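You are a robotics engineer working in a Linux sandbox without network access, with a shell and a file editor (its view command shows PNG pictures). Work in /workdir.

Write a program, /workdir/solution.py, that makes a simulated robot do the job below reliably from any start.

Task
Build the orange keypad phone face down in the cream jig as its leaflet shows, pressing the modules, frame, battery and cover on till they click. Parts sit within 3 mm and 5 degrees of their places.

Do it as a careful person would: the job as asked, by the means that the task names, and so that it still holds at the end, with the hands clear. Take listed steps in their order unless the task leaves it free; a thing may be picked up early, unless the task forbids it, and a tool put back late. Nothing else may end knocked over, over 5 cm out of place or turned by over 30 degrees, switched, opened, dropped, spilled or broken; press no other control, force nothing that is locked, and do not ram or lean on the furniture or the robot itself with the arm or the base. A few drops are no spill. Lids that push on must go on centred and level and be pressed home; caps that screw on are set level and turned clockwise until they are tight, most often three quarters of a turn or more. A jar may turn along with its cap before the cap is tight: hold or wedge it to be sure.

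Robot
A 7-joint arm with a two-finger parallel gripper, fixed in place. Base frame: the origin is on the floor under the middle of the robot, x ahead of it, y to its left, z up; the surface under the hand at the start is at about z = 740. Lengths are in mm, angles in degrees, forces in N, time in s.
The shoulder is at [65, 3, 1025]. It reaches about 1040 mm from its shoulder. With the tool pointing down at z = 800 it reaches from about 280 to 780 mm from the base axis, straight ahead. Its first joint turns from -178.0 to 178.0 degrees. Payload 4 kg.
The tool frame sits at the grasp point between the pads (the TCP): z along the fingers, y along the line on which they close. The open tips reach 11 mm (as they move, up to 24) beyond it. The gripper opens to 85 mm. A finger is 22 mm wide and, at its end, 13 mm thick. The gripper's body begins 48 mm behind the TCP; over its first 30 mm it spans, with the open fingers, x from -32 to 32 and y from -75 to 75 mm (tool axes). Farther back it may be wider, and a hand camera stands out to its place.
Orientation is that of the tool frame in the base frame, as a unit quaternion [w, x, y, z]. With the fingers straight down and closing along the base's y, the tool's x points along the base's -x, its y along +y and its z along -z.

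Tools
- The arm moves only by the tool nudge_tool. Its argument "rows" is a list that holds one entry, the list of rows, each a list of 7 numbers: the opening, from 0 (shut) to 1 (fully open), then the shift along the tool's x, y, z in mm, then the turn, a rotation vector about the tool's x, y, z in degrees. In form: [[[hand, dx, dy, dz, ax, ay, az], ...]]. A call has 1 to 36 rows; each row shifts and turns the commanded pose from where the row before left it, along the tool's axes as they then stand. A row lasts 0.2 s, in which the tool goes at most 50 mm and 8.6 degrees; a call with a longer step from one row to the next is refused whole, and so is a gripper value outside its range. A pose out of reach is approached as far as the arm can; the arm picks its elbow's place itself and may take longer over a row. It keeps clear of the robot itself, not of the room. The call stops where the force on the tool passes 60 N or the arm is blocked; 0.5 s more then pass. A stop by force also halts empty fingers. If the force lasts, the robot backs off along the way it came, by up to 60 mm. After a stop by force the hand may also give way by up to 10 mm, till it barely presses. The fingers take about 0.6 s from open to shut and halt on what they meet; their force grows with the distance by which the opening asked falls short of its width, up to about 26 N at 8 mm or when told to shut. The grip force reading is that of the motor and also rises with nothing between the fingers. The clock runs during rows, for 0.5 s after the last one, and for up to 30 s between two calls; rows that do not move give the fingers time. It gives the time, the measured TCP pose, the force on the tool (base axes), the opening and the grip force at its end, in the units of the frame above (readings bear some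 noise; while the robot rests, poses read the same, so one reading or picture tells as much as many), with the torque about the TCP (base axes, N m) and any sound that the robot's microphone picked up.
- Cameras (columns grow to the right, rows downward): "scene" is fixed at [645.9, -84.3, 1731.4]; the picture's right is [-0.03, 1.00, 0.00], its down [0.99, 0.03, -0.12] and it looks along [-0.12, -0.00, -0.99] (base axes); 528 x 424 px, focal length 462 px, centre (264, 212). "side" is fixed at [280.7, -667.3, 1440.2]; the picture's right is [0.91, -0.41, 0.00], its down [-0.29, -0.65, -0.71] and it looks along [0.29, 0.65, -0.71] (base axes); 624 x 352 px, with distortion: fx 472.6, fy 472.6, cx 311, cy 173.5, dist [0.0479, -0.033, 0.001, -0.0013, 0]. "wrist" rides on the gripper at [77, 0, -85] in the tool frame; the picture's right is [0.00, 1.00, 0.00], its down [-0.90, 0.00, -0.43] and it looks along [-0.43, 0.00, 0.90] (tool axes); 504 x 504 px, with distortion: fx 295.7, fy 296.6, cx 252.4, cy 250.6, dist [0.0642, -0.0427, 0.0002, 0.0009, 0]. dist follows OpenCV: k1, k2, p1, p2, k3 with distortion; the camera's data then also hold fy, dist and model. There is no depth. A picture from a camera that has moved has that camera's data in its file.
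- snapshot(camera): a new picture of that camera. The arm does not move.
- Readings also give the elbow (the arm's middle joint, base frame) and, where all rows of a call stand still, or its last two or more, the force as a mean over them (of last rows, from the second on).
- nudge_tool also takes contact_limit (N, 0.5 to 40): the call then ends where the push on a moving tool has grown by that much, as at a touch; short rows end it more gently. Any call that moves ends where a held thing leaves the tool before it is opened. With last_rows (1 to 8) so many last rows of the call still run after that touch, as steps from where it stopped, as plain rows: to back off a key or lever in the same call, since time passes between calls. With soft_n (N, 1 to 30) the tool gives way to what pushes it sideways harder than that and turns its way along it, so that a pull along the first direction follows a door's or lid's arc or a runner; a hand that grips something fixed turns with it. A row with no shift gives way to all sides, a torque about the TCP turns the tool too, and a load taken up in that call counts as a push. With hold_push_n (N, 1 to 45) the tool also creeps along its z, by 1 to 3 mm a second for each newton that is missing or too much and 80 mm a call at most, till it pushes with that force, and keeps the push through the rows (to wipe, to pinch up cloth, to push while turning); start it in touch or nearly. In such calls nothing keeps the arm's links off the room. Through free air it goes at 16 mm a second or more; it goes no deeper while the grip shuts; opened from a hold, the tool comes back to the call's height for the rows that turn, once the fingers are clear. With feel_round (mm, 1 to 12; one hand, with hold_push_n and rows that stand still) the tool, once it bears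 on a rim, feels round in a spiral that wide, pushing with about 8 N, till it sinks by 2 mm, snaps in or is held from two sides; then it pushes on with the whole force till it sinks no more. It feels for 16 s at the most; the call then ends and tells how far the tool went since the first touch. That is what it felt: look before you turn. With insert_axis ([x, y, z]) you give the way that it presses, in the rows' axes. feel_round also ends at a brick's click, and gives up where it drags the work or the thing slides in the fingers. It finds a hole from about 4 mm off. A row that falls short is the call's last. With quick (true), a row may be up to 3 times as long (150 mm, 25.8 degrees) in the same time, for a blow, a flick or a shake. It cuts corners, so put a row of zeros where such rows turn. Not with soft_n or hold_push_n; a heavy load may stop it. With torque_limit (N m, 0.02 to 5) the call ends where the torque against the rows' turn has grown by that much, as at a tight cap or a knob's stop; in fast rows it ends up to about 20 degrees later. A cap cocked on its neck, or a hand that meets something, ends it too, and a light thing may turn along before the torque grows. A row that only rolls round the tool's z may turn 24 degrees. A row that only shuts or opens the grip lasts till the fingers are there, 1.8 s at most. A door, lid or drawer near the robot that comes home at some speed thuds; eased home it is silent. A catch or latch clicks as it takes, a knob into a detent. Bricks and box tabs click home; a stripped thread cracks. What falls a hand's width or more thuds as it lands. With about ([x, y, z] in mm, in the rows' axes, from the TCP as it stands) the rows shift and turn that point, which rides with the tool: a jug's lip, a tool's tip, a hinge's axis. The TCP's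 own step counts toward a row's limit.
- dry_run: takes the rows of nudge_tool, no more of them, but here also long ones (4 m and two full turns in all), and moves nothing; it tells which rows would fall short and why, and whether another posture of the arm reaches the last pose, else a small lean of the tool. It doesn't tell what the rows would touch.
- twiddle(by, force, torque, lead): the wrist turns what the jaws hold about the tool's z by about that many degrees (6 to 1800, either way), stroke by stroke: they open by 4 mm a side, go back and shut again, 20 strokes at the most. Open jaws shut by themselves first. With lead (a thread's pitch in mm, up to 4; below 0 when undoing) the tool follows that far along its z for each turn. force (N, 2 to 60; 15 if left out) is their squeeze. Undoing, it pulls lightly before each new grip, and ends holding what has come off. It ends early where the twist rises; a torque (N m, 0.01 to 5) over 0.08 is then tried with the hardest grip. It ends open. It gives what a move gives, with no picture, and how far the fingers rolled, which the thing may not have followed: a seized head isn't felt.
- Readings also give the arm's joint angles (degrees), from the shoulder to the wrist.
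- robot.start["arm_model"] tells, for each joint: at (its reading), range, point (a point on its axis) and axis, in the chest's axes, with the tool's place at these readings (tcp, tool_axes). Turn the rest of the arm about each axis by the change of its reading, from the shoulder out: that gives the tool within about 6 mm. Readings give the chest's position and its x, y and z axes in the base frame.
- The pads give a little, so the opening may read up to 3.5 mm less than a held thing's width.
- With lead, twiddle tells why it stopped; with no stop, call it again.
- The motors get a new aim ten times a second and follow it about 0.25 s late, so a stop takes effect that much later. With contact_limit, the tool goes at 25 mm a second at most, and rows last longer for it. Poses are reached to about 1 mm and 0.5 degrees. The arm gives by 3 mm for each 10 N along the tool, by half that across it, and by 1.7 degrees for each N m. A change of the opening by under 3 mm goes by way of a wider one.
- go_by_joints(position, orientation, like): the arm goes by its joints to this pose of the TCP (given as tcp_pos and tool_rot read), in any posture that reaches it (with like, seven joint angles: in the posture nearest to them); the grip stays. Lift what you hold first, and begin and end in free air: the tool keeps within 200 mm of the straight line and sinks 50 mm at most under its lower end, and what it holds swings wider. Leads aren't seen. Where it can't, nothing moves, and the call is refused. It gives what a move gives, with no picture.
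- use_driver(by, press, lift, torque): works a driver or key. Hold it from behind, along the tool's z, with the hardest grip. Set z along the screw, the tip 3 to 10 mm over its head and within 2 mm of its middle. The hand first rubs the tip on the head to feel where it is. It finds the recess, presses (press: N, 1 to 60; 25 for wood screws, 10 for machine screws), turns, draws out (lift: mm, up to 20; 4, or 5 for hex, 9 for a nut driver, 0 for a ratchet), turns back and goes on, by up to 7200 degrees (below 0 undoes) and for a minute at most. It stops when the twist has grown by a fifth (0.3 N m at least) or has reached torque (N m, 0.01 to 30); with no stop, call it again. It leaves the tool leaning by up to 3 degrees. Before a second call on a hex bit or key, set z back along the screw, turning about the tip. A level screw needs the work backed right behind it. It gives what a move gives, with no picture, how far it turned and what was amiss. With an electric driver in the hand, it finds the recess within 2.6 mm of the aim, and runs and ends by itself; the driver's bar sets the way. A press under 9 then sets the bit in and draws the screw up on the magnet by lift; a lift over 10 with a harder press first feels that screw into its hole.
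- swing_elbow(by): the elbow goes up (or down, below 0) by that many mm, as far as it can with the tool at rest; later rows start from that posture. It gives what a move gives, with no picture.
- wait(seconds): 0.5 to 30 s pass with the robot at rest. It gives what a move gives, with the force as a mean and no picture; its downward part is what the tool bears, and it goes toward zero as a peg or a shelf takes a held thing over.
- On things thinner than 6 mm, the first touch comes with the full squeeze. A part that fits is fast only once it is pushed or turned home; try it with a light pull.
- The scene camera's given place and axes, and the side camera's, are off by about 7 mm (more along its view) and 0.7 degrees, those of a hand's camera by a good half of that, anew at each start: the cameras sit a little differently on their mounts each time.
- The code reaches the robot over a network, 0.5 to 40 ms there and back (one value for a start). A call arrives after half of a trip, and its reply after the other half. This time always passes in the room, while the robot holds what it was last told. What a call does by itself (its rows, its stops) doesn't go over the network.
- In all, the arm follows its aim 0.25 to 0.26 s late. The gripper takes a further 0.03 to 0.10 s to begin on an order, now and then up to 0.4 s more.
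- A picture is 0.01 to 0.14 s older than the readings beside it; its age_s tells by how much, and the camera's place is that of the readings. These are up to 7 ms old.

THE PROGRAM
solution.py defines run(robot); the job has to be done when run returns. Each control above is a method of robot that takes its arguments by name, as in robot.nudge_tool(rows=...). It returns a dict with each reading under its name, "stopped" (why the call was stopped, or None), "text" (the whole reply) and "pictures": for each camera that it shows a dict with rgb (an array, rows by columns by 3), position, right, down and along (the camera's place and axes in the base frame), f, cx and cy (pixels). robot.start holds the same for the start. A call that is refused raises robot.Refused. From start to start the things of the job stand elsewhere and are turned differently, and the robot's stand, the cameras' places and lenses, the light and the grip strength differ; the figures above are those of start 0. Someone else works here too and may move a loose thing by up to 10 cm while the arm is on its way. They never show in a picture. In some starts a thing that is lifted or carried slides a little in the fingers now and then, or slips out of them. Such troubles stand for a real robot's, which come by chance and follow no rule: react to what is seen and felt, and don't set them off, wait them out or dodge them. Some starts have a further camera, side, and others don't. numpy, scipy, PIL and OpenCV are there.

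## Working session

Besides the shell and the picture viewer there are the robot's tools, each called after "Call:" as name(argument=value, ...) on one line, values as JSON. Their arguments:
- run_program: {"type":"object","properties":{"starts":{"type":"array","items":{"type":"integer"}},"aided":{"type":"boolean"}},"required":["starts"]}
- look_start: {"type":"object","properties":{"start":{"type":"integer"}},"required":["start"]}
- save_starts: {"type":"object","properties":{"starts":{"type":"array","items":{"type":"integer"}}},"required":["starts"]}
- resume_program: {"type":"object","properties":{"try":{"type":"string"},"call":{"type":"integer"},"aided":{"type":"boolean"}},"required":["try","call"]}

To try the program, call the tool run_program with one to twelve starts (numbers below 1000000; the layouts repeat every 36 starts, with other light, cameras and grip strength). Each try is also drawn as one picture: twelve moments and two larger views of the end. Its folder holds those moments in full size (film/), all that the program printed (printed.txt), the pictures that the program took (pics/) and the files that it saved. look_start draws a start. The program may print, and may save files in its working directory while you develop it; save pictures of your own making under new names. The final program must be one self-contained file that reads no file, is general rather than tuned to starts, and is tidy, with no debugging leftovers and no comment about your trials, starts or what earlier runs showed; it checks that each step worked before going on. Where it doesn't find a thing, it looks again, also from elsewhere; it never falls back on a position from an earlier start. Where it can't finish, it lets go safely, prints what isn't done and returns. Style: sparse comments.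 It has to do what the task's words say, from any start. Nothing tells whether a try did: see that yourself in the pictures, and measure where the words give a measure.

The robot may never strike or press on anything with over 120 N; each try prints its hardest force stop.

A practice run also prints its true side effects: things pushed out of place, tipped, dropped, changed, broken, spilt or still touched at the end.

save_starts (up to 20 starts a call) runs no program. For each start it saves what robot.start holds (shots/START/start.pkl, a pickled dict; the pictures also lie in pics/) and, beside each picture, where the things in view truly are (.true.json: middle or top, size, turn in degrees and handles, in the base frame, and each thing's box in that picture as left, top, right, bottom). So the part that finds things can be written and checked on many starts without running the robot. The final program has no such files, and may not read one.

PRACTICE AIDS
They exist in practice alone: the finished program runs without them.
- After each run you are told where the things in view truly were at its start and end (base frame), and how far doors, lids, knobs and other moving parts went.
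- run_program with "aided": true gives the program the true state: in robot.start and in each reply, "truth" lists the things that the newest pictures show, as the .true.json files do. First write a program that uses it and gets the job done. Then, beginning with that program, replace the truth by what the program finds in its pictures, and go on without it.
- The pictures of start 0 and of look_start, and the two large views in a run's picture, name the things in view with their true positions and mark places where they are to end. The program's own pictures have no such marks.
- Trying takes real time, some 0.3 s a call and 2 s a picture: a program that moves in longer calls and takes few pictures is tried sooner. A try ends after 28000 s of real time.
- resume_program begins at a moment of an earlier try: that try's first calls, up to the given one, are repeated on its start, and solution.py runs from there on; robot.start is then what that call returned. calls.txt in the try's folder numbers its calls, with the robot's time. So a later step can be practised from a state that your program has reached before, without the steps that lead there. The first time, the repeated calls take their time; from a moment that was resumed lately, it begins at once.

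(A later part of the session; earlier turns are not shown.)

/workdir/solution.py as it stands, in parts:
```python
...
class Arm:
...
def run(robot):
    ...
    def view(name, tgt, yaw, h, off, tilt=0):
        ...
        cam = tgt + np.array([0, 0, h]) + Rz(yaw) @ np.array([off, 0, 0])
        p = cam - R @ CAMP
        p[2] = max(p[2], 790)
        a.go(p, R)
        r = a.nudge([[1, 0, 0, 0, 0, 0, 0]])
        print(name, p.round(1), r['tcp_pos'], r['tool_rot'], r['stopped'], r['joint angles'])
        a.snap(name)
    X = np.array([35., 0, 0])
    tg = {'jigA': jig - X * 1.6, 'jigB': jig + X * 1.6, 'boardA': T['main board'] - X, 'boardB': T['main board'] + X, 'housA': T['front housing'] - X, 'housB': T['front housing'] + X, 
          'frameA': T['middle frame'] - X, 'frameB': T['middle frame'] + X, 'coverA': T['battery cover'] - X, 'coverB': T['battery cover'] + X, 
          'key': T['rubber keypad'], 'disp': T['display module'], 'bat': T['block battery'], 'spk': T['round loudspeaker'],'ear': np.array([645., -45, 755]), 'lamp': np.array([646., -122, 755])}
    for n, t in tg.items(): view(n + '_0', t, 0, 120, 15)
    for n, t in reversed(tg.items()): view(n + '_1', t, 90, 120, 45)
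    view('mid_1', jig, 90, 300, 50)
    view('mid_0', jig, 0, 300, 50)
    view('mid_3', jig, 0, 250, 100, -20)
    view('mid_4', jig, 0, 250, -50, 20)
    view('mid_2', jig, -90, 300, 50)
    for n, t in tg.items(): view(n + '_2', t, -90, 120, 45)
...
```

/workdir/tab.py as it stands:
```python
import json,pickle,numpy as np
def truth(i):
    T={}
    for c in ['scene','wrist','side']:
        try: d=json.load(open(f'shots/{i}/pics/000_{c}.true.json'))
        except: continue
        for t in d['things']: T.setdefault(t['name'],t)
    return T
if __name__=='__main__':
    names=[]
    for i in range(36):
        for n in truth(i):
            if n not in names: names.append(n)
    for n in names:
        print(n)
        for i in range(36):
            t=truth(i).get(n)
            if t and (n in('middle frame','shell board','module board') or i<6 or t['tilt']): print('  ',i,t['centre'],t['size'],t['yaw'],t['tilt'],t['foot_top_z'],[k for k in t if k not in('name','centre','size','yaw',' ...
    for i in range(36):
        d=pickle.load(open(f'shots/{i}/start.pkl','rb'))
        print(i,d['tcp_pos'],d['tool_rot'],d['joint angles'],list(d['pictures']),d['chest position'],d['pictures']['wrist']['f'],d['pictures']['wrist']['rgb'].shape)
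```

View /workdir/v/a.png

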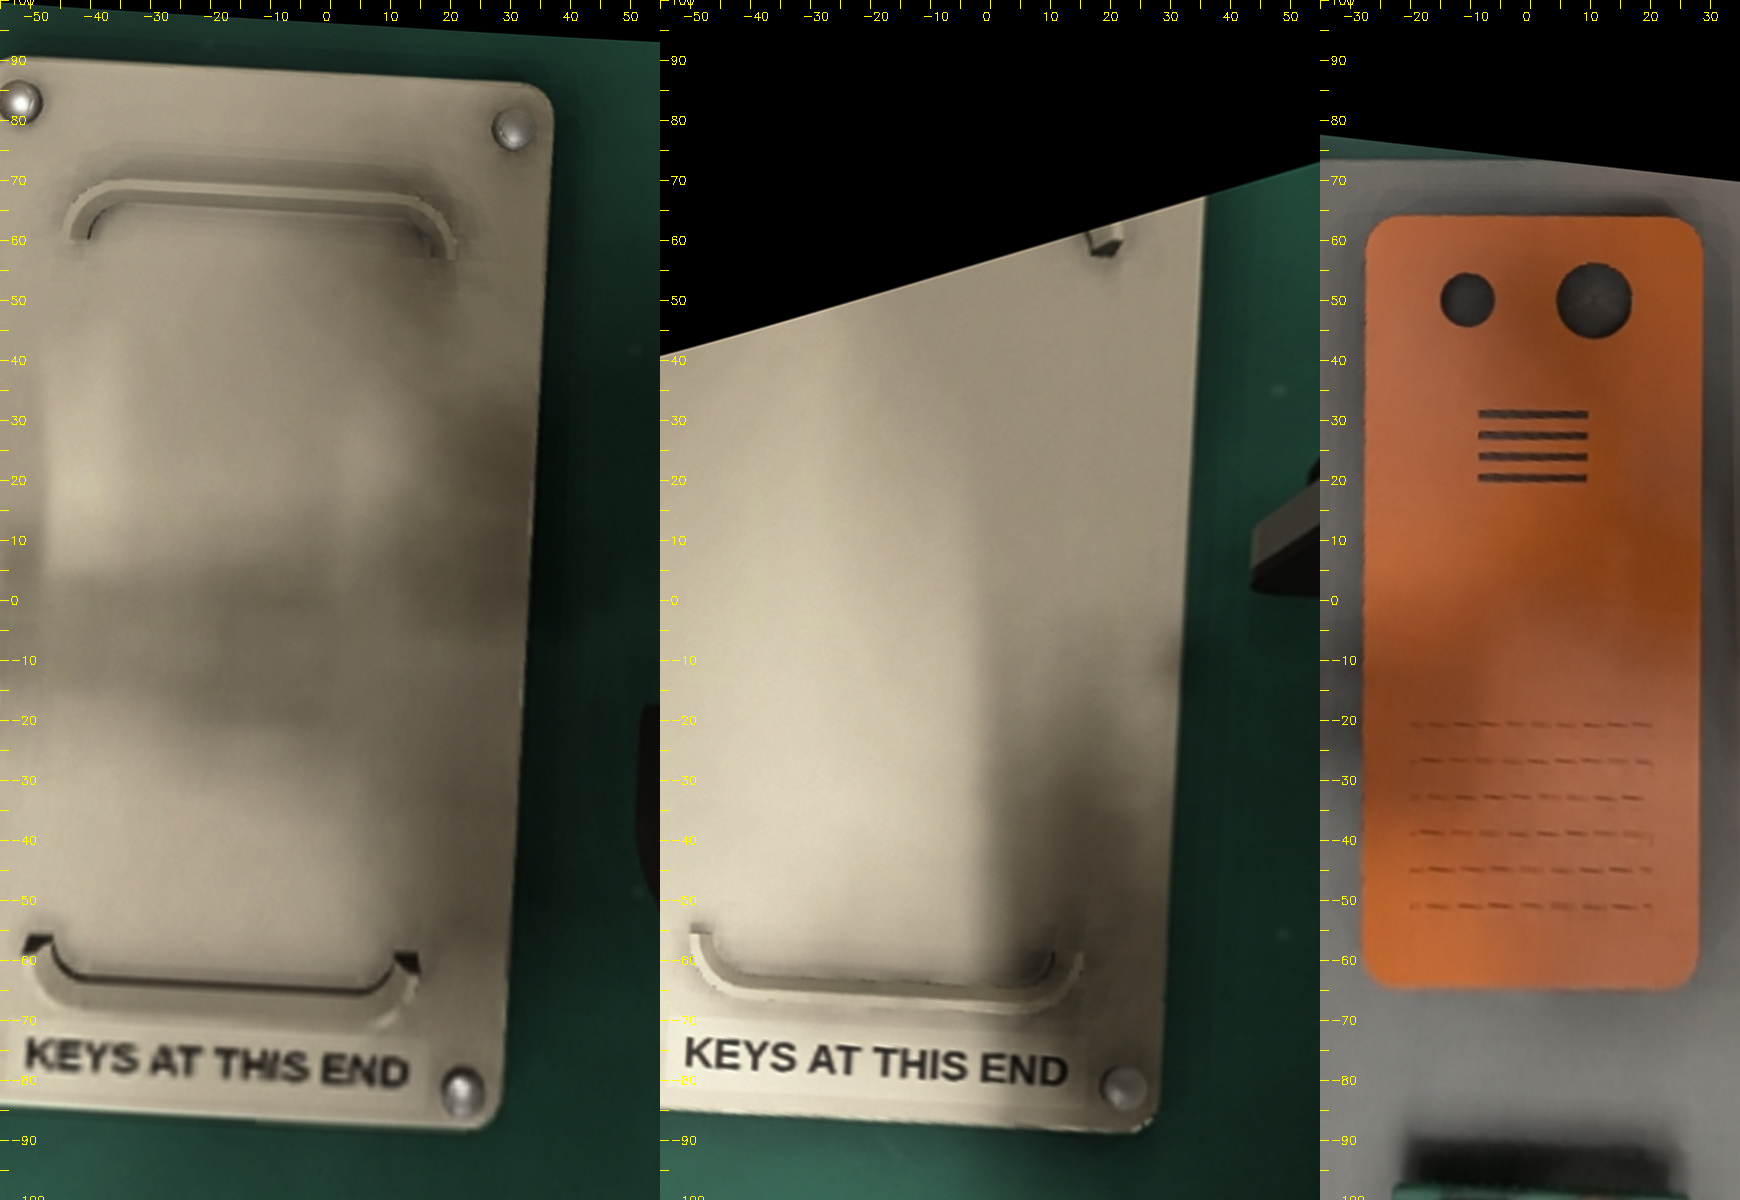

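View /workdir/v/b.png

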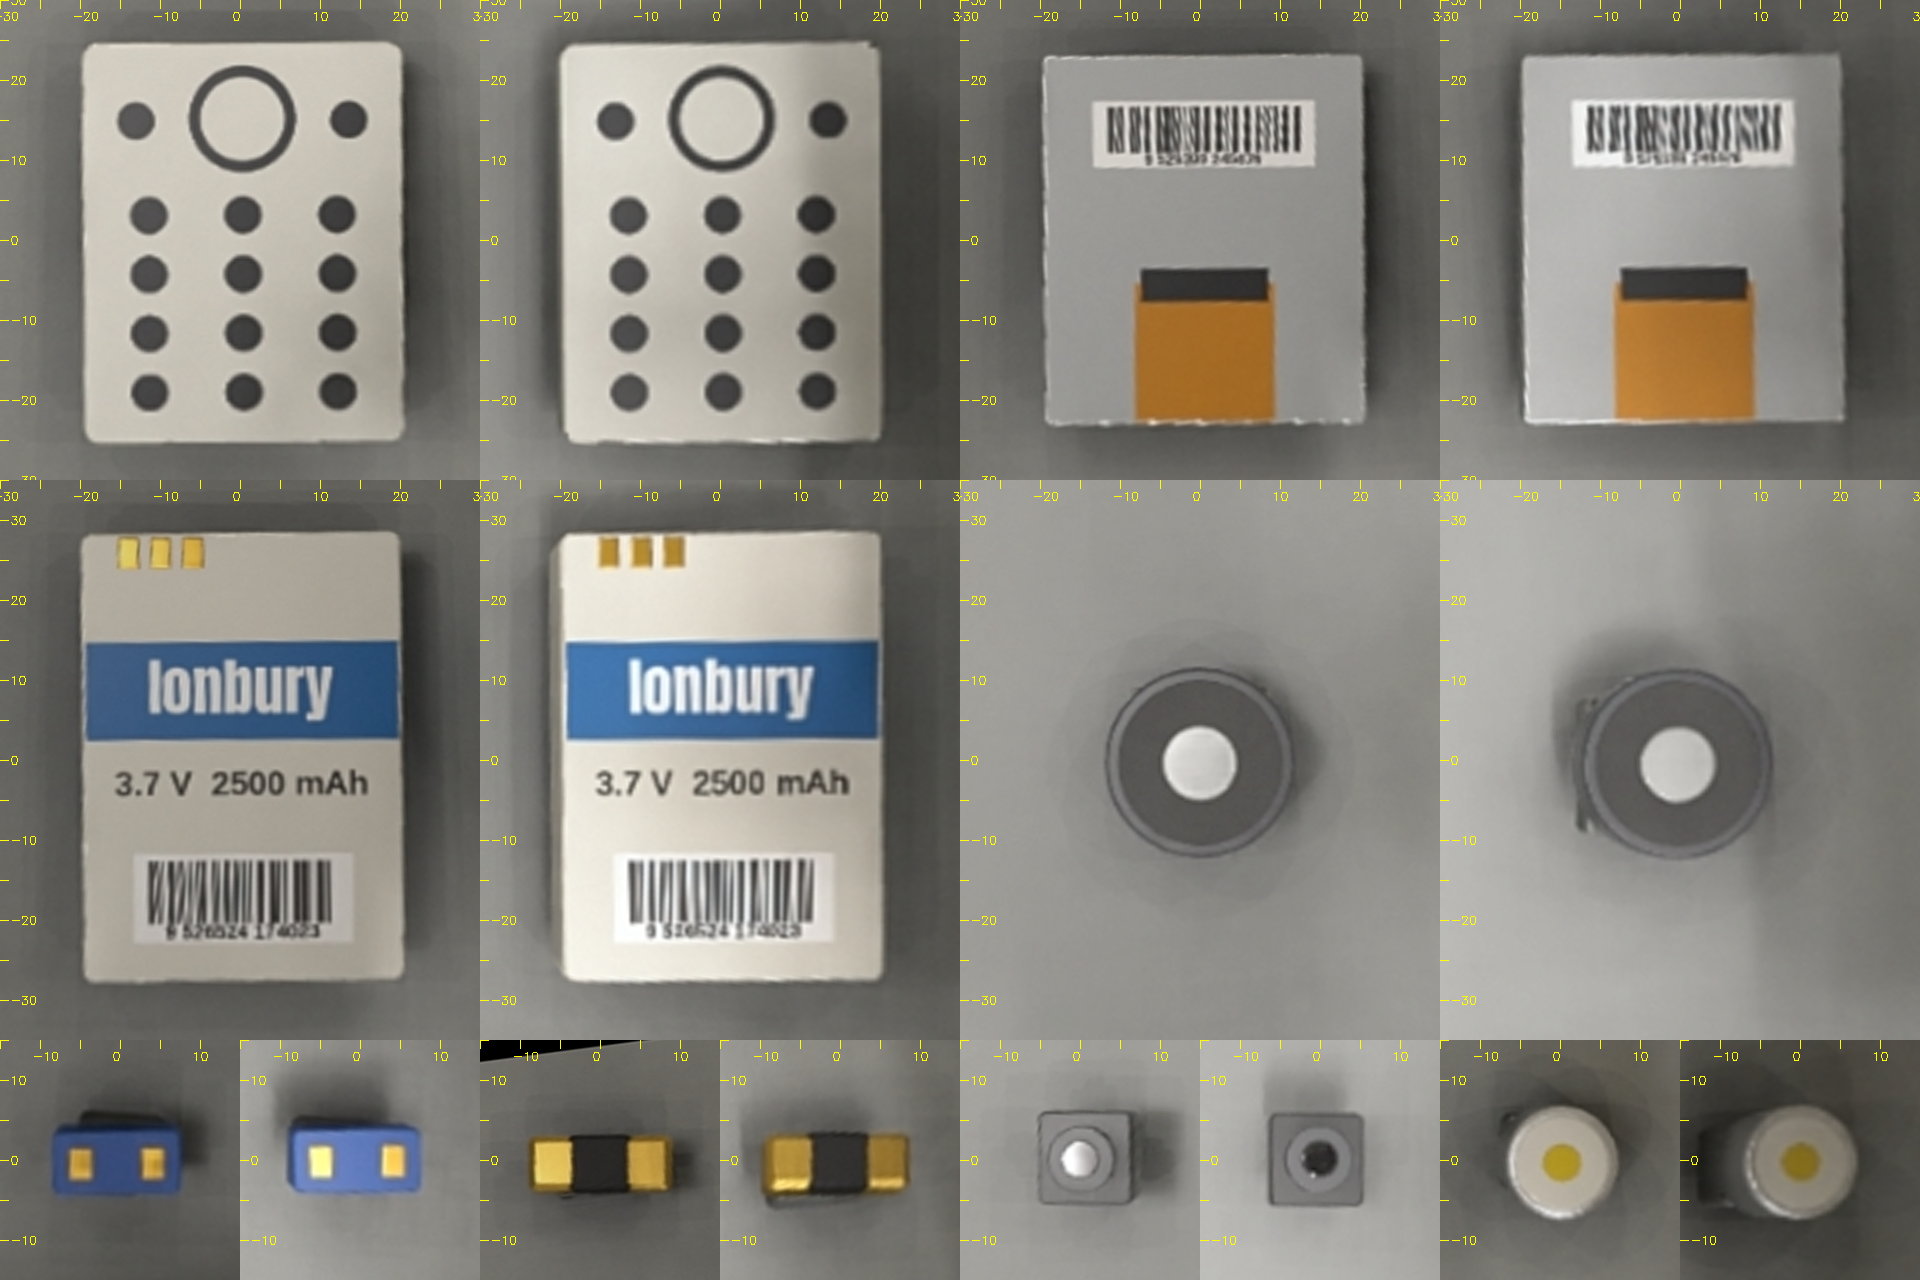

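```bash
cd /workdir; mkdir -p src; cat > src/a_head.py <<'E'
"""Assembles the keypad phone in its jig, guided by the wrist camera and by touch.

Lengths are in mm and angles in degrees. A pose is a 4 x 4 matrix. A part's own frame has its
origin under its middle, y towards the phone's top end and z up.
"""
import math

import cv2
import numpy as np
from scipy.spatial.transform import Rotation


# ---------------------------------------------------------------- geometry

def pose(x=0.0, y=0.0, z=0.0, rx=0.0, ry=0.0, rz=0.0):
    T = np.eye(4)
    T[:3, :3] = Rotation.from_rotvec([rx, ry, rz], degrees=True).as_matrix()
    T[:3, 3] = x, y, z
    return T


def inv(T):
    return np.linalg.inv(T)


def apply(T, points):
    return np.asarray(points) @ T[:3, :3].T + T[:3, 3]


def turn_of(T):
    return Rotation.from_matrix(T[:3, :3]).as_rotvec(degrees=True)


def yaw_of(T):
    return math.degrees(math.atan2(T[1, 0] - T[0, 1], T[0, 0] + T[1, 1]))


def tilt_of(T):
    return math.degrees(math.acos(np.clip(T[2, 2], -1, 1)))


def wrap(angle, period=360):
    return (angle + period / 2) % period - period / 2


def shifted(T, dx=0.0, dy=0.0, dz=0.0):
    return pose(dx, dy, dz) @ T


def gap(A, B):
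    return float(np.linalg.norm(A[:2, 3] - B[:2, 3]))
E
cat > src/b_shapes.py <<'E'


# ---------------------------------------------------------------- what the things look like

COLOURS = {
    "orange": (205, 100, 40), "gold": (215, 165, 60), "blue": (55, 95, 175), "green": (50, 105, 75),
    "white": (215, 212, 203), "cream": (205, 198, 178), "grey": (140, 140, 140), "dark": (50, 50, 53),
    "metal": None, "gloss": None, "hole": None,
}


class Face:
    """A level rounded rectangle, with a wall that runs down from its edge."""

    def __init__(self, colour, x, y, z, w, h=None, r=0.0, wall=0.0, sharp=True):
        self.colour, self.x, self.y, self.z, self.wall, self.sharp = colour, x, y, z, wall, sharp
        self.w, self.h, self.r = (w, w, w / 2) if h is None else (w, h, r)

    def distance(self, xy):
        q = np.abs(xy - (self.x, self.y)) - (self.w / 2 - self.r, self.h / 2 - self.r)
        return np.linalg.norm(np.maximum(q, 0), axis=-1) + np.minimum(q.max(-1), 0) - self.r

    def outline(self, step):
        a, b = self.w / 2 - self.r, self.h / 2 - self.r
        trim = 0.0 if self.r else 0.6
        points, normals = [], []
        for k, (along, out) in enumerate([(b, a), (a, b), (b, a), (a, b)]):
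            n = np.array([math.cos(k * math.pi / 2), math.sin(k * math.pi / 2)])
            t = np.array([-n[1], n[0]])
            count = round(2 * (along - trim) / step)
            for s in (np.arange(count) + 0.5) / max(count, 1):
                points.append(n * (out + self.r) + t * (along - trim) * (2 * s - 1))
                normals.append(n)
            count = round(self.r * math.pi / 2 / step) if self.r > 1.4 else 0
            for s in (np.arange(count) + 0.5) / max(count, 1) * math.pi / 2:
                m = n * math.cos(s) + t * math.sin(s)
                points.append(n * out + t * along + m * self.r)
                normals.append(m)
        return np.array(points) + (self.x, self.y), np.array(normals)


class Shape:
    """Faces in painting order, the first one being the outline, and the edge points that they give."""

    def __init__(self, height, period, *faces):
        self.height, self.period, self.faces = height, period, faces
        self.w, self.h, self.top = faces[0].w, faces[0].h, faces[0].z
        rows = []
        for i, face in enumerate(faces):
            if not face.sharp:
                continue
            step = float(np.clip((face.w + face.h) / 24, 0.8, 2.0))
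            for p, n in zip(*face.outline(step)):
                if any(f.distance(p) < 0.3 for f in faces[i + 1:]):
                    continue
                beside = [f.colour for f in faces[:i] if f.distance(p + 0.7 * n) < 0]
                inner, outer = COLOURS[face.colour], COLOURS[beside[-1]] if beside else None
                change = np.subtract(outer, inner) if inner and outer else np.zeros(3)
                side = -1 if face.colour == "hole" else 1
                rows.append([*p, face.z, *(side * n), 0, *(side * change / (np.linalg.norm(change) + 1e-9)), face.wall, i])
        rows = np.array(rows)
        self.points, self.normals, self.changes = rows[:, :3], rows[:, 3:6], rows[:, 6:9]
        self.walls, self.owner = rows[:, 9], rows[:, 10].astype(int)

    def paint(self, xy):
        """Index of the face that shows at each place, -1 outside."""
        index = np.full(xy.shape[:-1], -1)
        for i, face in enumerate(self.faces):
            index[face.distance(xy) < 0] = i
        return index


SHAPES = {
    "jig": Shape(
        8, 360, Face("cream", 0, 0, 8, 96, 175, 5, wall=8),
        *[Face("metal", x, y, 8.3, 7) for x in (-41, 41) for y in (-80.5, 80.5)],
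        Face("grey", 0, -77.5, 8, 64, 5, sharp=False)),
    "housing": Shape(
        10, 360, Face("orange", 0, 0, 6, 56, 128, 7, wall=6),
        Face("hole", 0, -31.5, 1.5, 36, 46, wall=1.5), Face("gloss", 0, 23, 1.5, 34, 38)),
    "keypad": Shape(
        6, 360, Face("white", 0, 0, 6, 40, 50, 1.5, wall=2),
        *[Face("dark", x, y, 6, 4.6) for x in (-11.8, 0, 11.8) for y in (3.2, -4.2, -11.6, -19)],
        Face("dark", -13.3, 15, 6, 4.6), Face("dark", 13.3, 15, 6, 4.6),
        Face("dark", 0, 15.2, 6, 13.4), Face("white", 0, 15.2, 6, 11)),
    "display": Shape(
        4, 360, Face("grey", 0, 0, 4, 40, 46, wall=4), Face("white", 0, 13.3, 4, 27.8, 8.4),
        Face("orange", 0, -14.1, 4, 17.4, 17.6), Face("dark", 0, -5.5, 4, 16, 4)),
    "earpiece": Shape(
        4, 180, Face("blue", 0, 0, 4, 16, 8, 1, wall=4),
        Face("gold", -4.5, 0, 4, 2.8, 3.8), Face("gold", 4.5, 0, 4, 2.8, 3.8)),
    "board": Shape(
        3, 360, Face("green", 0, 0, 1.4, 51, 118, 1.5, wall=1.2),
        Face("metal", 0, -7, 2.2, 28, 18), Face("metal", -9.5, -30.5, 2.2, 15, 17), Face("metal", 9.5, -30.5, 2.2, 15, 17),
        Face("hole", -22.7, -3.7, 1.4, 3.2), Face("hole", 22.7, 54, 1.4, 3.2),
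        Face("dark", 0, 27, 2.5, 28), Face("green", 0, 27, 1.6, 24.8),
        Face("dark", -10.5, 50.5, 2.5, 15, 15, 1.5), Face("green", -10.5, 50.5, 1.6, 12.8, 12.8),
        Face("white", 10.5, 50.5, 2.5, 18), Face("green", 10.5, 50.5, 1.6, 14.8),
        Face("dark", 0, -53, 2.5, 21, 10, 1.5), Face("green", 0, -53, 1.6, 18.8, 7.8)),
    "speaker": Shape(7, 0, Face("dark", 0, 0, 5, 24, wall=5), Face("metal", 0, 0, 7, 9.2)),
    "buzzer": Shape(5, 180, Face("gold", 0, 0, 4.6, 18, 7, 1, wall=4.5), Face("dark", 0, 0, 5, 7.2, 7.4, wall=4)),
    "camera": Shape(8, 90, Face("dark", 0, 0, 6, 12, 12, 1, wall=6), Face("gloss", 0, 0, 8, 4.6)),
    "lamp": Shape(8, 0, Face("white", 0, 0, 7.5, 14, wall=7.5), Face("gold", 0, 0, 8, 4.8)),
    "frame": Shape(
        14, 360, Face("dark", 0, 0, 13, 56, 128, 7, wall=13),
        Face("hole", 0, -17, 13, 41, 57), Face("hole", 0, 51, 13, 37.5, 18),
        *[Face("gold", x, 14, 13, 2.6, 3.7) for x in (-14, -10, -6)],
        *[Face("grey", 0, y, 13, 18, 1.3) for y in (21.5, 25, 28.5, 32)]),
    "battery": Shape(
        9, 360, Face("white", 0, 0, 9, 40, 56, 1.5, wall=9), Face("blue", 0, 8.7, 9, 39, 12.2),
        *[Face("gold", x, 25.8, 9, 2.6, 3.7) for x in (-14, -10, -6)],
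        Face("grey", 0, -16.5, 9, 23, 8, sharp=False)),
    "cover": Shape(
        4, 360, Face("orange", 0, 0, 4, 56, 128, 7, wall=4),
        Face("hole", -10.5, 50, 4, 9, wall=1), Face("hole", 10.5, 50, 4, 12.6, wall=1),
        *[Face("dark", 0, y, 4, 18, 1.3) for y in (20.5, 24, 27.5, 31)]),
}
E
cat > src/c_view.py <<'E'


# ---------------------------------------------------------------- wrist pictures

CAMERA = np.array([[0, -0.9028, -0.43, 77], [1, 0, 0, 0], [0, -0.43, 0.9028, -85], [0, 0, 0, 1]])


def tip_reach(opening):
    """How far the fingertips reach beyond the TCP."""
    return float(np.interp(opening, [0, 12.5, 25, 38, 51, 58, 65, 75, 85.4],
                           [23.9, 24.2, 23.8, 22.7, 20.8, 19.5, 17.7, 14.7, 10.7]))


class Mount:
    """Where the camera really sits, relative to its stated place."""

    def __init__(self):
        self.error = np.eye(4)


class View:
    def __init__(self, picture, tcp, opening, mount):
        u, _, vt = np.linalg.svd(np.array([picture["right"], picture["down"], picture["along"]]).T)
        self.tool = pose(*tcp)
        self.tool[:3, :3] = u @ vt @ CAMERA[:3, :3].T
        self.opening, self.mount = opening, mount
        self.focal = np.array([picture["f"], picture.get("fy", picture["f"])])
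        self.centre = np.array([picture["cx"], picture["cy"]]) - 0.5
        self.dist = picture.get("dist", np.zeros(5))
        self.image = cv2.GaussianBlur(np.asarray(picture["rgb"], np.float32), (0, 0), 0.7)

    @property
    def camera(self):
        return self.tool @ CAMERA @ self.mount.error

    def project(self, points):
        q = apply(inv(self.camera), points)
        depth = np.maximum(q[..., 2], 1e-3)
        x, y = np.clip(q[..., 0] / depth, -1.3, 1.3), np.clip(q[..., 1] / depth, -1.3, 1.3)
        k1, k2, p1, p2 = self.dist[:4]
        r = x * x + y * y
        g = 1 + r * (k1 + r * k2)
        return np.stack([x * g + 2 * p1 * x * y + p2 * (r + 2 * x * x),
                         y * g + 2 * p2 * x * y + p1 * (r + 2 * y * y)], -1) * self.focal + self.centre

    def sees(self, points, margin=1.0):
        """Which points lie in the picture and not behind the hand."""
        uv = self.project(points)
        rows, cols = self.image.shape[:2]
        seen = (uv[..., 0] > 4) & (uv[..., 0] < cols - 5) & (uv[..., 1] > 4) & (uv[..., 1] < rows * 0.86)
        eye = (CAMERA @ self.mount.error)[:3, 3]
        ray = apply(inv(self.tool), points) - eye
        half, tip = self.opening / 2, tip_reach(self.opening)
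        for x in (11, 4, -4, -11):
            s = (x + margin * np.sign(x) - eye[0]) / np.minimum(ray[..., 0], -1e-6)
            y, rise = np.abs(eye[1] + s * ray[..., 1]), tip - eye[2] - s * ray[..., 2]
            seen &= ~((s < 1) & (rise > -margin) & (y > half - margin) & (y < half + 9 + margin + 1.2 * np.maximum(rise, 0)))
        return seen

    def sample(self, uv):
        uv = uv.astype(np.float32)
        return cv2.remap(self.image, uv[..., 0], uv[..., 1], cv2.INTER_CUBIC, borderMode=cv2.BORDER_REPLICATE)


class Edges:
    """The edges that a view shows next to those of a shape at a given pose."""

    def __init__(self, view, shape, T, reach, covered=None):
        eye = apply(inv(T), view.camera[:3, 3])
        points = shape.points.copy()
        facing = np.einsum("ij,ij->i", eye - points, shape.normals) > 0
        points[facing, 2] -= shape.walls[facing]
        keep = view.sees(apply(T, points))
        if covered is not None:
            keep &= ~covered(apply(T, points), view)
        self.view, self.points, self.owner = view, points[keep], shape.owner[keep]
        self.share = keep.mean()
        if not keep.any():
            self.pixels, self.across, self.weight = np.zeros((0, 2)), np.zeros((0, 2)), np.zeros(0)
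            return
        normals, changes = shape.normals[keep], shape.changes[keep]
        uv = view.project(apply(T, self.points))
        along = view.project(apply(T, self.points + 0.1 * np.cross([0, 0, 1], normals))) - uv
        along /= np.linalg.norm(along, axis=1, keepdims=True) + 1e-9
        self.across = along[:, ::-1] * (1, -1)
        outward = view.project(apply(T, self.points + 0.1 * normals)) - uv
        self.across *= np.sign(np.einsum("ij,ij->i", outward, self.across))[:, None]

        steps = np.arange(-reach - 1, reach + 1.01, 0.5)
        line = uv[:, None] + steps[None, :, None] * self.across[:, None]
        profile = sum(view.sample(line + k * along[:, None]) for k in (-0.8, 0, 0.8)) / 3
        slope = profile[:, 2:] - profile[:, :-2]
        known = changes.any(axis=1)[:, None]
        strength = np.where(known, np.einsum("ijk,ik->ij", slope, changes), np.linalg.norm(slope, axis=2))
        before, here, after = strength[:, :-2], strength[:, 1:-1], strength[:, 2:]
        offsets = steps[2:-2] + 0.25 * (before - after) / np.minimum(before - 2 * here + after, -1e-6)
        peak = (here >= before) & (here > after) & (here > 4)
        merit = np.where(peak, np.sqrt(np.abs(here)) * np.exp(-0.5 * (steps[2:-2] / (0.7 * reach)) ** 2), 0)
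        best = np.arange(len(uv)), merit.argmax(axis=1)
        self.weight = np.where(peak[best], np.minimum(here[best] / 25, 1), 0)
        self.pixels = uv + np.where(peak[best], offsets[best], 0)[:, None] * self.across

    def misfit(self, T):
        return np.einsum("ij,ij->i", self.view.project(apply(T, self.points)) - self.pixels, self.across)


def solve(misfit, weight, slack, softness, prior=None):
    """Robust Gauss-Newton from zero. slack is each unknown's expected spread about prior."""
    slack = np.asarray(slack, float)
    prior = np.zeros(len(slack)) if prior is None else prior
    x, free = np.zeros(len(slack)), np.flatnonzero(slack)
    r = misfit(x)
    J = np.stack([(misfit(0.01 * np.eye(len(x))[i]) - r) / 0.01 for i in free], axis=1)
    for _ in range(6):
        w = weight / (1 + ((r + J @ x[free]) / softness) ** 2) ** 2
        normal = J.T @ (J * w[:, None]) + np.diag(slack[free] ** -2)
        x[free] = np.linalg.solve(normal, prior[free] / slack[free] ** 2 - J.T @ (w * r))
    return x


LEVEL = (50, 50, 0, 0, 0, 50)
FREE = (50, 50, 20, 20, 20, 50)


def fit(views, shape, T, slack=LEVEL, reaches=(6, 4, 3, 2, 1.5, 1.5), covered=None):
    """Refines a pose on the pictures' edges. Returns it with the share of edges that agree."""
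    slack = np.array(slack, float)
    slack[5] *= shape.period > 0
    lift = pose(z=shape.top)
    start, agree = T, np.zeros(0)
    for reach in reaches:
        found = [Edges(view, shape, T, reach, covered) for view in views]
        weight = np.concatenate([e.weight for e in found])
        if np.count_nonzero(weight) < 12 or max(e.share for e in found) < 0.2:
            return T, 0.0

        def moved(x, T=T):
            return T @ lift @ pose(*x) @ inv(lift)

        def misfit(x):
            return np.concatenate([e.misfit(moved(x)) for e in found])

        back = inv(T @ lift) @ start @ lift
        x = solve(misfit, weight, slack, 0.6 * reach, np.r_[back[:3, 3], turn_of(back)])
        agree = (np.abs(misfit(x)) < 0.8) & (weight > 0)
        T = moved(x)
    return T, float(agree.mean())
E
cat > dev.py <<'E'
import pickle,glob,os,sys,json,time
_src=''.join(open(f).read() for f in sorted(glob.glob('/workdir/src/[a-y]_*.py')))
exec(compile(_src,'src','exec'))
np.set_printoptions(precision=2,suppress=True,linewidth=160)
def loadview(f,mount):
    d=pickle.load(open(f,'rb'));v=View(d['pictures']['wrist'],d['arm']['tcp_pos'],d['arm']['width'],mount);v.name=os.path.basename(f)[:-4];v.rgb=d['pictures']['wrist']['rgb'];v.truth=d.get('truth');return v
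def overlay(v,items,scale=3,crop=True,size=None):
    im=cv2.resize(v.rgb,None,fx=scale,fy=scale,interpolation=cv2.INTER_CUBIC);U=[]
    for sh,T in items:
        e=Edges(v,sh,T,1.5)
        if not len(e.points): continue
        uv=v.project(apply(T,e.points));ok=(abs(e.misfit(T))<.8)&(e.weight>0);U.append(uv)
        for p,k in zip((uv+.5)*scale-.5,ok): cv2.circle(im,(int(round(p[0])),int(round(p[1]))),1,(0,255,255) if k else (255,0,255),-1)
    if crop and U:
        U=np.concatenate(U);a=np.maximum(U.min(0)-10,0)*scale;b=(U.max(0)+10)*scale;im=im[int(a[1]):int(b[1]),int(a[0]):int(b[0])]
    return im
def sheet(ims,cols,size,f='/workdir/v/o.png',labels=None):
    W,H=size;rows=(len(ims)+cols-1)//cols;o=np.zeros((rows*H,cols*W,3),np.uint8)
    for i,im in enumerate(ims):
        s=min(W/im.shape[1],H/im.shape[0]);im=cv2.resize(im,(min(W,int(im.shape[1]*s)),min(H,int(im.shape[0]*s))),interpolation=cv2.INTER_AREA if s<1 else cv2.INTER_CUBIC)
        if labels: cv2.putText(im,str(labels[i]),(3,14),0,.5,(255,255,0),1)
        o[(i//cols)*H:(i//cols)*H+im.shape[0],(i%cols)*W:(i%cols)*W+im.shape[1]]=im
    cv2.imwrite(f,o[...,::-1])
NAMES={'front housing':'housing','rubber keypad':'keypad','display module':'display','earpiece':'earpiece','main board':'board','round loudspeaker':'speaker','camera block':'camera','torch lamp':'lamp','buzzer motor':'buzzer','middle frame':'frame','block battery':'battery','battery cover':'cover'}
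E
cat > geo.py <<'E'
from dev import *
from tab import truth
from scipy.optimize import least_squares
m=Mount();m.error=pose(-0.45,4.91,-0.12,-0.5,-0.415,0.133)
vs=[loadview(f,m) for f in sorted(glob.glob('runs/010_start1/*_?.pkl')) if 'fing' not in f]
P={NAMES[n]:pose(t['centre'][0],t['centre'][1],752,0,0,t['yaw']) for n,t in truth(1).items() if n in NAMES}
P['cover'][2,3]=751.4;P['jig']=pose(566.5,84.5,740,0,0,-90)
ims=[];lab=[]
for n,T in P.items():
    sh=SHAPES[n]
    use=[v for v in vs if v.camera[2,3]<900 and gap(v.camera,T)<110 and v.sees(apply(T,sh.points)).mean()>.45]
    T,q=fit(use,sh,T,reaches=(8,6,4,3,2,1.5,1.5));P[n]=T
    print(n,len(use),T[:3,3],round(yaw_of(T),2),round(q,2))
    D=[]
    for v in use:
        T1,q=fit([v],sh,T);d=inv(T)@T1;D.append([d[0,3],d[1,3],yaw_of(d),q])
    D=np.array(D);print('     per view sd',D[:,:3].std(0),'q',D[:,3].min().round(2))
    v=min(use,key=lambda v:gap(shifted(v.camera,-20),T));ims.append(overlay(v,[(sh,T)],5));lab.append(n)
    if '-g' in sys.argv:
      E=[Edges(v,sh,T,2.5) for v in use]
      for i,f in enumerate(sh.faces):
        if not f.sharp or (n=='keypad' and 1<i<12): continue
        def res(x):
            o=[]
            for e in E:
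                k=e.owner==i;p=e.points[k].copy()
                p[:,0]=f.x+x[0]+(p[:,0]-f.x)*(1+x[2]/f.w);p[:,1]=f.y+x[1]+(p[:,1]-f.y)*(1+x[3]/f.h)
                top=abs(p[:,2]-f.z)<1e-6;p[top,2]+=x[4];p[~top,2]+=x[5]
                o.append(np.einsum('ij,ij->i',e.view.project(apply(T,p))-e.pixels[k],e.across[k])*np.sqrt(e.weight[k]))
            return np.r_[np.concatenate(o),x*.3]
        x=least_squares(res,np.zeros(6),loss='cauchy',f_scale=.4).x
        print('        %-6s x %.2f y %.2f z %.2f w %.2f h %.2f foot %.2f   d'%(f.colour,f.x+x[0],f.y+x[1],f.z+x[4],f.w+x[2],f.h+x[3],f.z-f.wall+x[5]),x)
sheet(ims,5,(400,600),labels=lab)
pickle.dump(P,open('P1.pkl','wb'))
E
time python3 geo.py -g
```

```text
housing 6 [535.01 276.7  752.  ] -84.81 0.42
     per view sd [0.32 0.34 0.31] q 0.4
        orange x 0.30 y 0.11 z 4.87 w 55.77 h 127.95 foot 3.01   d [ 0.3   0.11 -0.23 -0.05 -1.13  3.01]
        hole   x 0.43 y -31.68 z 3.57 w 37.71 h 47.94 foot -0.91   d [ 0.43 -0.18  1.71  1.94  2.07 -0.91]
        gloss  x 0.07 y 22.74 z 2.14 w 33.90 h 38.70 foot 1.50   d [ 0.07 -0.26 -0.1   0.7   0.64  0.  ]
keypad 7 [484.39 -48.35 752.  ] -89.65 0.92
     per view sd [0.09 0.11 0.01] q 0.86
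        white  x -0.01 y -0.22 z 5.81 w 39.93 h 49.97 foot 5.71   d [-0.01 -0.22 -0.07 -0.03 -0.19  1.71]
        dark   x -11.74 y 3.22 z 6.14 w 4.59 h 4.59 foot 6.00   d [ 0.06  0.02 -0.01 -0.01  0.14  0.  ]
        dark   x 11.76 y -18.91 z 6.10 w 4.58 h 4.57 foot 6.00   d [-0.04  0.09 -0.02 -0.03  0.1   0.  ]
        dark   x -13.28 y 15.01 z 6.20 w 4.57 h 4.58 foot 6.00   d [ 0.02  0.01 -0.03 -0.02  0.2   0.  ]
        dark   x 13.31 y 15.03 z 6.14 w 4.59 h 4.58 foot 6.00   d [ 0.01  0.03 -0.01 -0.02  0.14  0.  ]
        dark   x 0.02 y 15.23 z 6.16 w 13.26 h 13.25 foot 6.00   d [ 0.02  0.03 -0.14 -0.15  0.16  0.  ]
        white  x 0.02 y 15.23 z 6.15 w 10.50 h 10.43 foot 6.00   d [ 0.02  0.03 -0.5  -0.57  0.15  0.  ]
display 7 [ 480.32 -128.44  752.  ] -96.65 0.88
     per view sd [0.13 0.14 0.04] q 0.87
        grey   x -0.14 y 0.19 z 4.47 w 39.55 h 45.84 foot 0.31   d [-0.14  0.19 -0.45 -0.16  0.47  0.31]
        white  x -0.05 y 13.31 z 4.30 w 27.68 h 8.51 foot 4.00   d [-0.05  0.01 -0.12  0.11  0.3   0.  ]
        orange x -0.05 y -14.07 z 4.22 w 17.32 h 17.59 foot 4.00   d [-0.05  0.03 -0.08 -0.01  0.22  0.  ]
        dark   x -0.05 y -5.47 z 4.39 w 15.90 h 4.07 foot 4.00   d [-0.05  0.03 -0.1   0.07  0.39  0.  ]
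earpiece 6 [619.69 -39.58 752.  ] -87.09 0.75
     per view sd [0.1  0.19 0.3 ] q 0.78
        blue   x 0.02 y 0.00 z 4.12 w 16.00 h 7.97 foot 0.88   d [ 0.02  0.   -0.   -0.03  0.12  0.88]
        gold   x -4.48 y -0.00 z 4.36 w 2.89 h 3.98 foot 4.00   d [ 0.02 -0.    0.09  0.18  0.36  0.  ]
        gold   x 4.53 y -0.08 z 4.35 w 2.85 h 3.95 foot 4.00   d [ 0.03 -0.08  0.05  0.15  0.35  0.  ]
board 7 [543.94 187.01 752.  ] -86.05 0.67
     per view sd [0.16 0.15 0.12] q 0.59
        green  x 0.04 y 0.14 z 1.28 w 50.58 h 117.81 foot 1.43   d [ 0.04  0.14 -0.42 -0.19 -0.12  1.23]
        metal  x 0.06 y -6.91 z 2.41 w 27.74 h 17.79 foot 2.20   d [ 0.06  0.09 -0.26 -0.21  0.21  0.  ]
        metal  x -9.55 y -30.32 z 2.41 w 14.75 h 16.76 foot 2.20   d [-0.05  0.18 -0.25 -0.24  0.21  0.  ]
        metal  x 9.44 y -30.43 z 2.37 w 14.74 h 16.74 foot 2.20   d [-0.06  0.07 -0.26 -0.26  0.17  0.  ]
        hole   x -22.44 y -3.76 z 1.57 w 3.09 h 2.93 foot 1.40   d [ 0.26 -0.06 -0.11 -0.27  0.17  0.  ]
        hole   x 22.81 y 53.90 z 1.65 w 3.15 h 3.07 foot 1.40   d [ 0.11 -0.1  -0.05 -0.13  0.25  0.  ]
        dark   x 0.18 y 26.61 z 2.34 w 28.68 h 28.51 foot 2.50   d [ 0.18 -0.39  0.68  0.51 -0.16  0.  ]
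        green  x 0.17 y 26.59 z 1.94 w 24.28 h 24.42 foot 1.60   d [ 0.17 -0.41 -0.52 -0.38  0.34  0.  ]
        dark   x -10.63 y 50.38 z 2.45 w 15.57 h 15.21 foot 2.50   d [-0.13 -0.12  0.57  0.21 -0.05  0.  ]
        green  x -10.67 y 50.12 z 1.86 w 12.46 h 12.52 foot 1.60   d [-0.17 -0.38 -0.34 -0.28  0.26  0.  ]
        white  x 10.33 y 50.00 z 3.38 w 17.79 h 17.77 foot 2.50   d [-0.17 -0.5  -0.21 -0.23  0.88  0.  ]
        green  x 10.31 y 50.01 z 2.53 w 14.52 h 14.44 foot 1.60   d [-0.19 -0.49 -0.28 -0.36  0.93  0.  ]
        dark   x -0.21 y -52.75 z 2.38 w 21.35 h 10.83 foot 2.50   d [-0.21  0.25  0.35  0.83 -0.12  0.  ]
        green  x -0.19 y -52.81 z 1.79 w 18.29 h 7.45 foot 1.60   d [-0.19  0.19 -0.51 -0.35  0.19  0.  ]
speaker 9 [559.06 -51.82 752.  ] -93.0 0.77
     per view sd [0.09 0.09 0.  ] q 0.68
        dark   x 0.05 y -0.01 z 4.75 w 24.24 h 24.31 foot 1.31   d [ 0.05 -0.01  0.24  0.31 -0.25  1.31]
        metal  x -0.01 y -0.02 z 6.87 w 9.07 h 9.10 foot 7.00   d [-0.01 -0.02 -0.13 -0.1  -0.13  0.  ]
camera 8 [647.1  -95.94 752.  ] -87.29 0.74
     per view sd [0.16 0.28 0.4 ] q 0.73
        dark   x -0.01 y -0.01 z 5.61 w 11.90 h 12.10 foot 1.06   d [-0.01 -0.01 -0.1   0.1  -0.39  1.06]
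        gloss  x -0.04 y 0.04 z 8.36 w 4.62 h 4.43 foot 8.00   d [-0.04  0.04  0.02 -0.17  0.36  0.  ]
lamp 5 [ 644.9  -148.15  752.  ] -93.0 0.68
     per view sd [0.11 0.3  0.  ] q 0.54
        white  x -0.01 y -0.09 z 8.32 w 13.56 h 13.83 foot 0.68   d [-0.01 -0.09 -0.44 -0.17  0.82  0.68]
        gold   x -0.08 y -0.18 z 8.49 w 4.72 h 4.64 foot 8.00   d [-0.08 -0.18 -0.08 -0.16  0.49  0.  ]
buzzer 4 [669.75 -41.92 752.  ] -97.59 0.6
     per view sd [0.08 0.17 2.67] q 0.71
        gold   x 0.07 y 0.07 z 4.11 w 18.10 h 6.56 foot 0.55   d [ 0.07  0.07  0.1  -0.44 -0.49  0.45]
        dark   x 0.02 y -0.22 z 5.38 w 7.06 h 7.21 foot 3.51   d [ 0.02 -0.22 -0.14 -0.19  0.38  2.51]
frame 5 [693.42 292.15 752.  ] -84.28 0.64
     per view sd [0.42 0.22 0.09] q 0.73
        dark   x -0.07 y 0.80 z 11.93 w 56.09 h 128.30 foot 0.17   d [-0.07  0.8   0.09  0.3  -1.07  0.17]
        hole   x -0.07 y -16.91 z 12.56 w 41.03 h 57.17 foot 13.00   d [-0.07  0.09  0.03  0.17 -0.44  0.  ]
        hole   x -0.34 y 50.88 z 12.34 w 37.66 h 17.98 foot 13.00   d [-0.34 -0.12  0.16 -0.02 -0.66  0.  ]
        gold   x -14.03 y 13.99 z 12.28 w 2.61 h 3.80 foot 13.00   d [-0.03 -0.01  0.01  0.1  -0.72  0.  ]
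        gold   x -10.00 y 13.98 z 12.30 w 2.58 h 3.83 foot 13.00   d [ 0.   -0.02 -0.02  0.13 -0.7   0.  ]
        gold   x -5.99 y 13.96 z 12.30 w 2.59 h 3.78 foot 13.00   d [ 0.01 -0.04 -0.01  0.08 -0.7   0.  ]
        grey   x 0.25 y 21.54 z 12.33 w 18.00 h 1.24 foot 13.00   d [ 0.25  0.04  0.   -0.06 -0.67  0.  ]
        grey   x 0.28 y 25.04 z 12.35 w 18.00 h 1.23 foot 13.00   d [ 0.28  0.04  0.   -0.07 -0.65  0.  ]
        grey   x 0.31 y 28.54 z 12.38 w 18.01 h 1.23 foot 13.00   d [ 0.31  0.04  0.01 -0.07 -0.62  0.  ]
        grey   x 0.35 y 32.04 z 12.38 w 18.00 h 1.22 foot 13.00   d [ 0.35  0.04  0.   -0.08 -0.62  0.  ]
battery 9 [ 565.04 -132.35  752.  ] -88.66 0.65
     per view sd [0.17 0.33 0.11] q 0.75
        white  x -0.07 y 0.37 z 9.08 w 39.92 h 55.91 foot 0.98   d [-0.07  0.37 -0.08 -0.09  0.08  0.98]
        blue   x -0.07 y 8.61 z 9.58 w 38.56 h 12.14 foot 9.00   d [-0.07 -0.09 -0.44 -0.06  0.58  0.  ]
        gold   x -14.04 y 25.67 z 9.48 w 2.76 h 3.80 foot 9.00   d [-0.04 -0.13  0.16  0.1   0.48  0.  ]
        gold   x -10.00 y 25.69 z 9.53 w 2.67 h 3.77 foot 9.00   d [-0.   -0.11  0.07  0.07  0.53  0.  ]
        gold   x -5.94 y 25.74 z 9.40 w 2.67 h 3.65 foot 9.00   d [ 0.06 -0.06  0.07 -0.05  0.4   0.  ]
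cover 6 [703.49 202.74 751.4 ] -84.17 0.81
     per view sd [0.57 0.15 0.44] q 0.77
        orange x 0.10 y -0.09 z 4.51 w 55.61 h 127.75 foot -0.43   d [ 0.1  -0.09 -0.39 -0.25  0.51 -0.43]
        hole   x -10.78 y 49.90 z 4.42 w 8.97 h 8.93 foot 4.39   d [-0.28 -0.1  -0.03 -0.07  0.42  1.39]
        hole   x 10.22 y 49.82 z 4.41 w 12.52 h 12.51 foot 4.47   d [-0.28 -0.18 -0.08 -0.09  0.41  1.47]
        dark   x -0.25 y 20.49 z 4.50 w 18.00 h 1.29 foot 4.00   d [-0.25 -0.01  0.   -0.01  0.5   0.  ]
        dark   x -0.28 y 23.99 z 4.51 w 18.00 h 1.30 foot 4.00   d [-0.28 -0.01 -0.   -0.    0.51  0.  ]
        dark   x -0.28 y 27.50 z 4.49 w 18.01 h 1.30 foot 4.00   d [-0.28 -0.    0.01 -0.    0.49  0.  ]
        dark   x -0.30 y 31.00 z 4.48 w 18.00 h 1.29 foot 4.00   d [-0.3   0.    0.   -0.01  0.48  0.  ]
jig 6 [565.21  84.79 740.  ] -89.99 0.56
     per view sd [0.16 0.19 0.04] q 0.55
        cream  x -0.02 y -0.17 z 6.87 w 96.03 h 175.94 foot 3.39   d [-0.02 -0.17  0.03  0.94 -1.13  3.39]
        metal  x -41.10 y -80.22 z 8.50 w 7.43 h 7.61 foot 8.30   d [-0.1   0.28  0.43  0.61  0.2   0.  ]
        metal  x -41.00 y 80.33 z 8.63 w 7.53 h 6.47 foot 8.30   d [ 0.   -0.17  0.53 -0.53  0.33  0.  ]
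        metal  x 40.95 y -80.11 z 9.54 w 6.90 h 6.63 foot 8.30   d [-0.05  0.39 -0.1  -0.37  1.24  0.  ]
        metal  x 40.94 y 80.01 z 9.44 w 7.10 h 6.58 foot 8.30   d [-0.06 -0.49  0.1  -0.42  1.14  0.  ]
real	0m11.793s
user	0m9.383s
sys	0m3.190s
```

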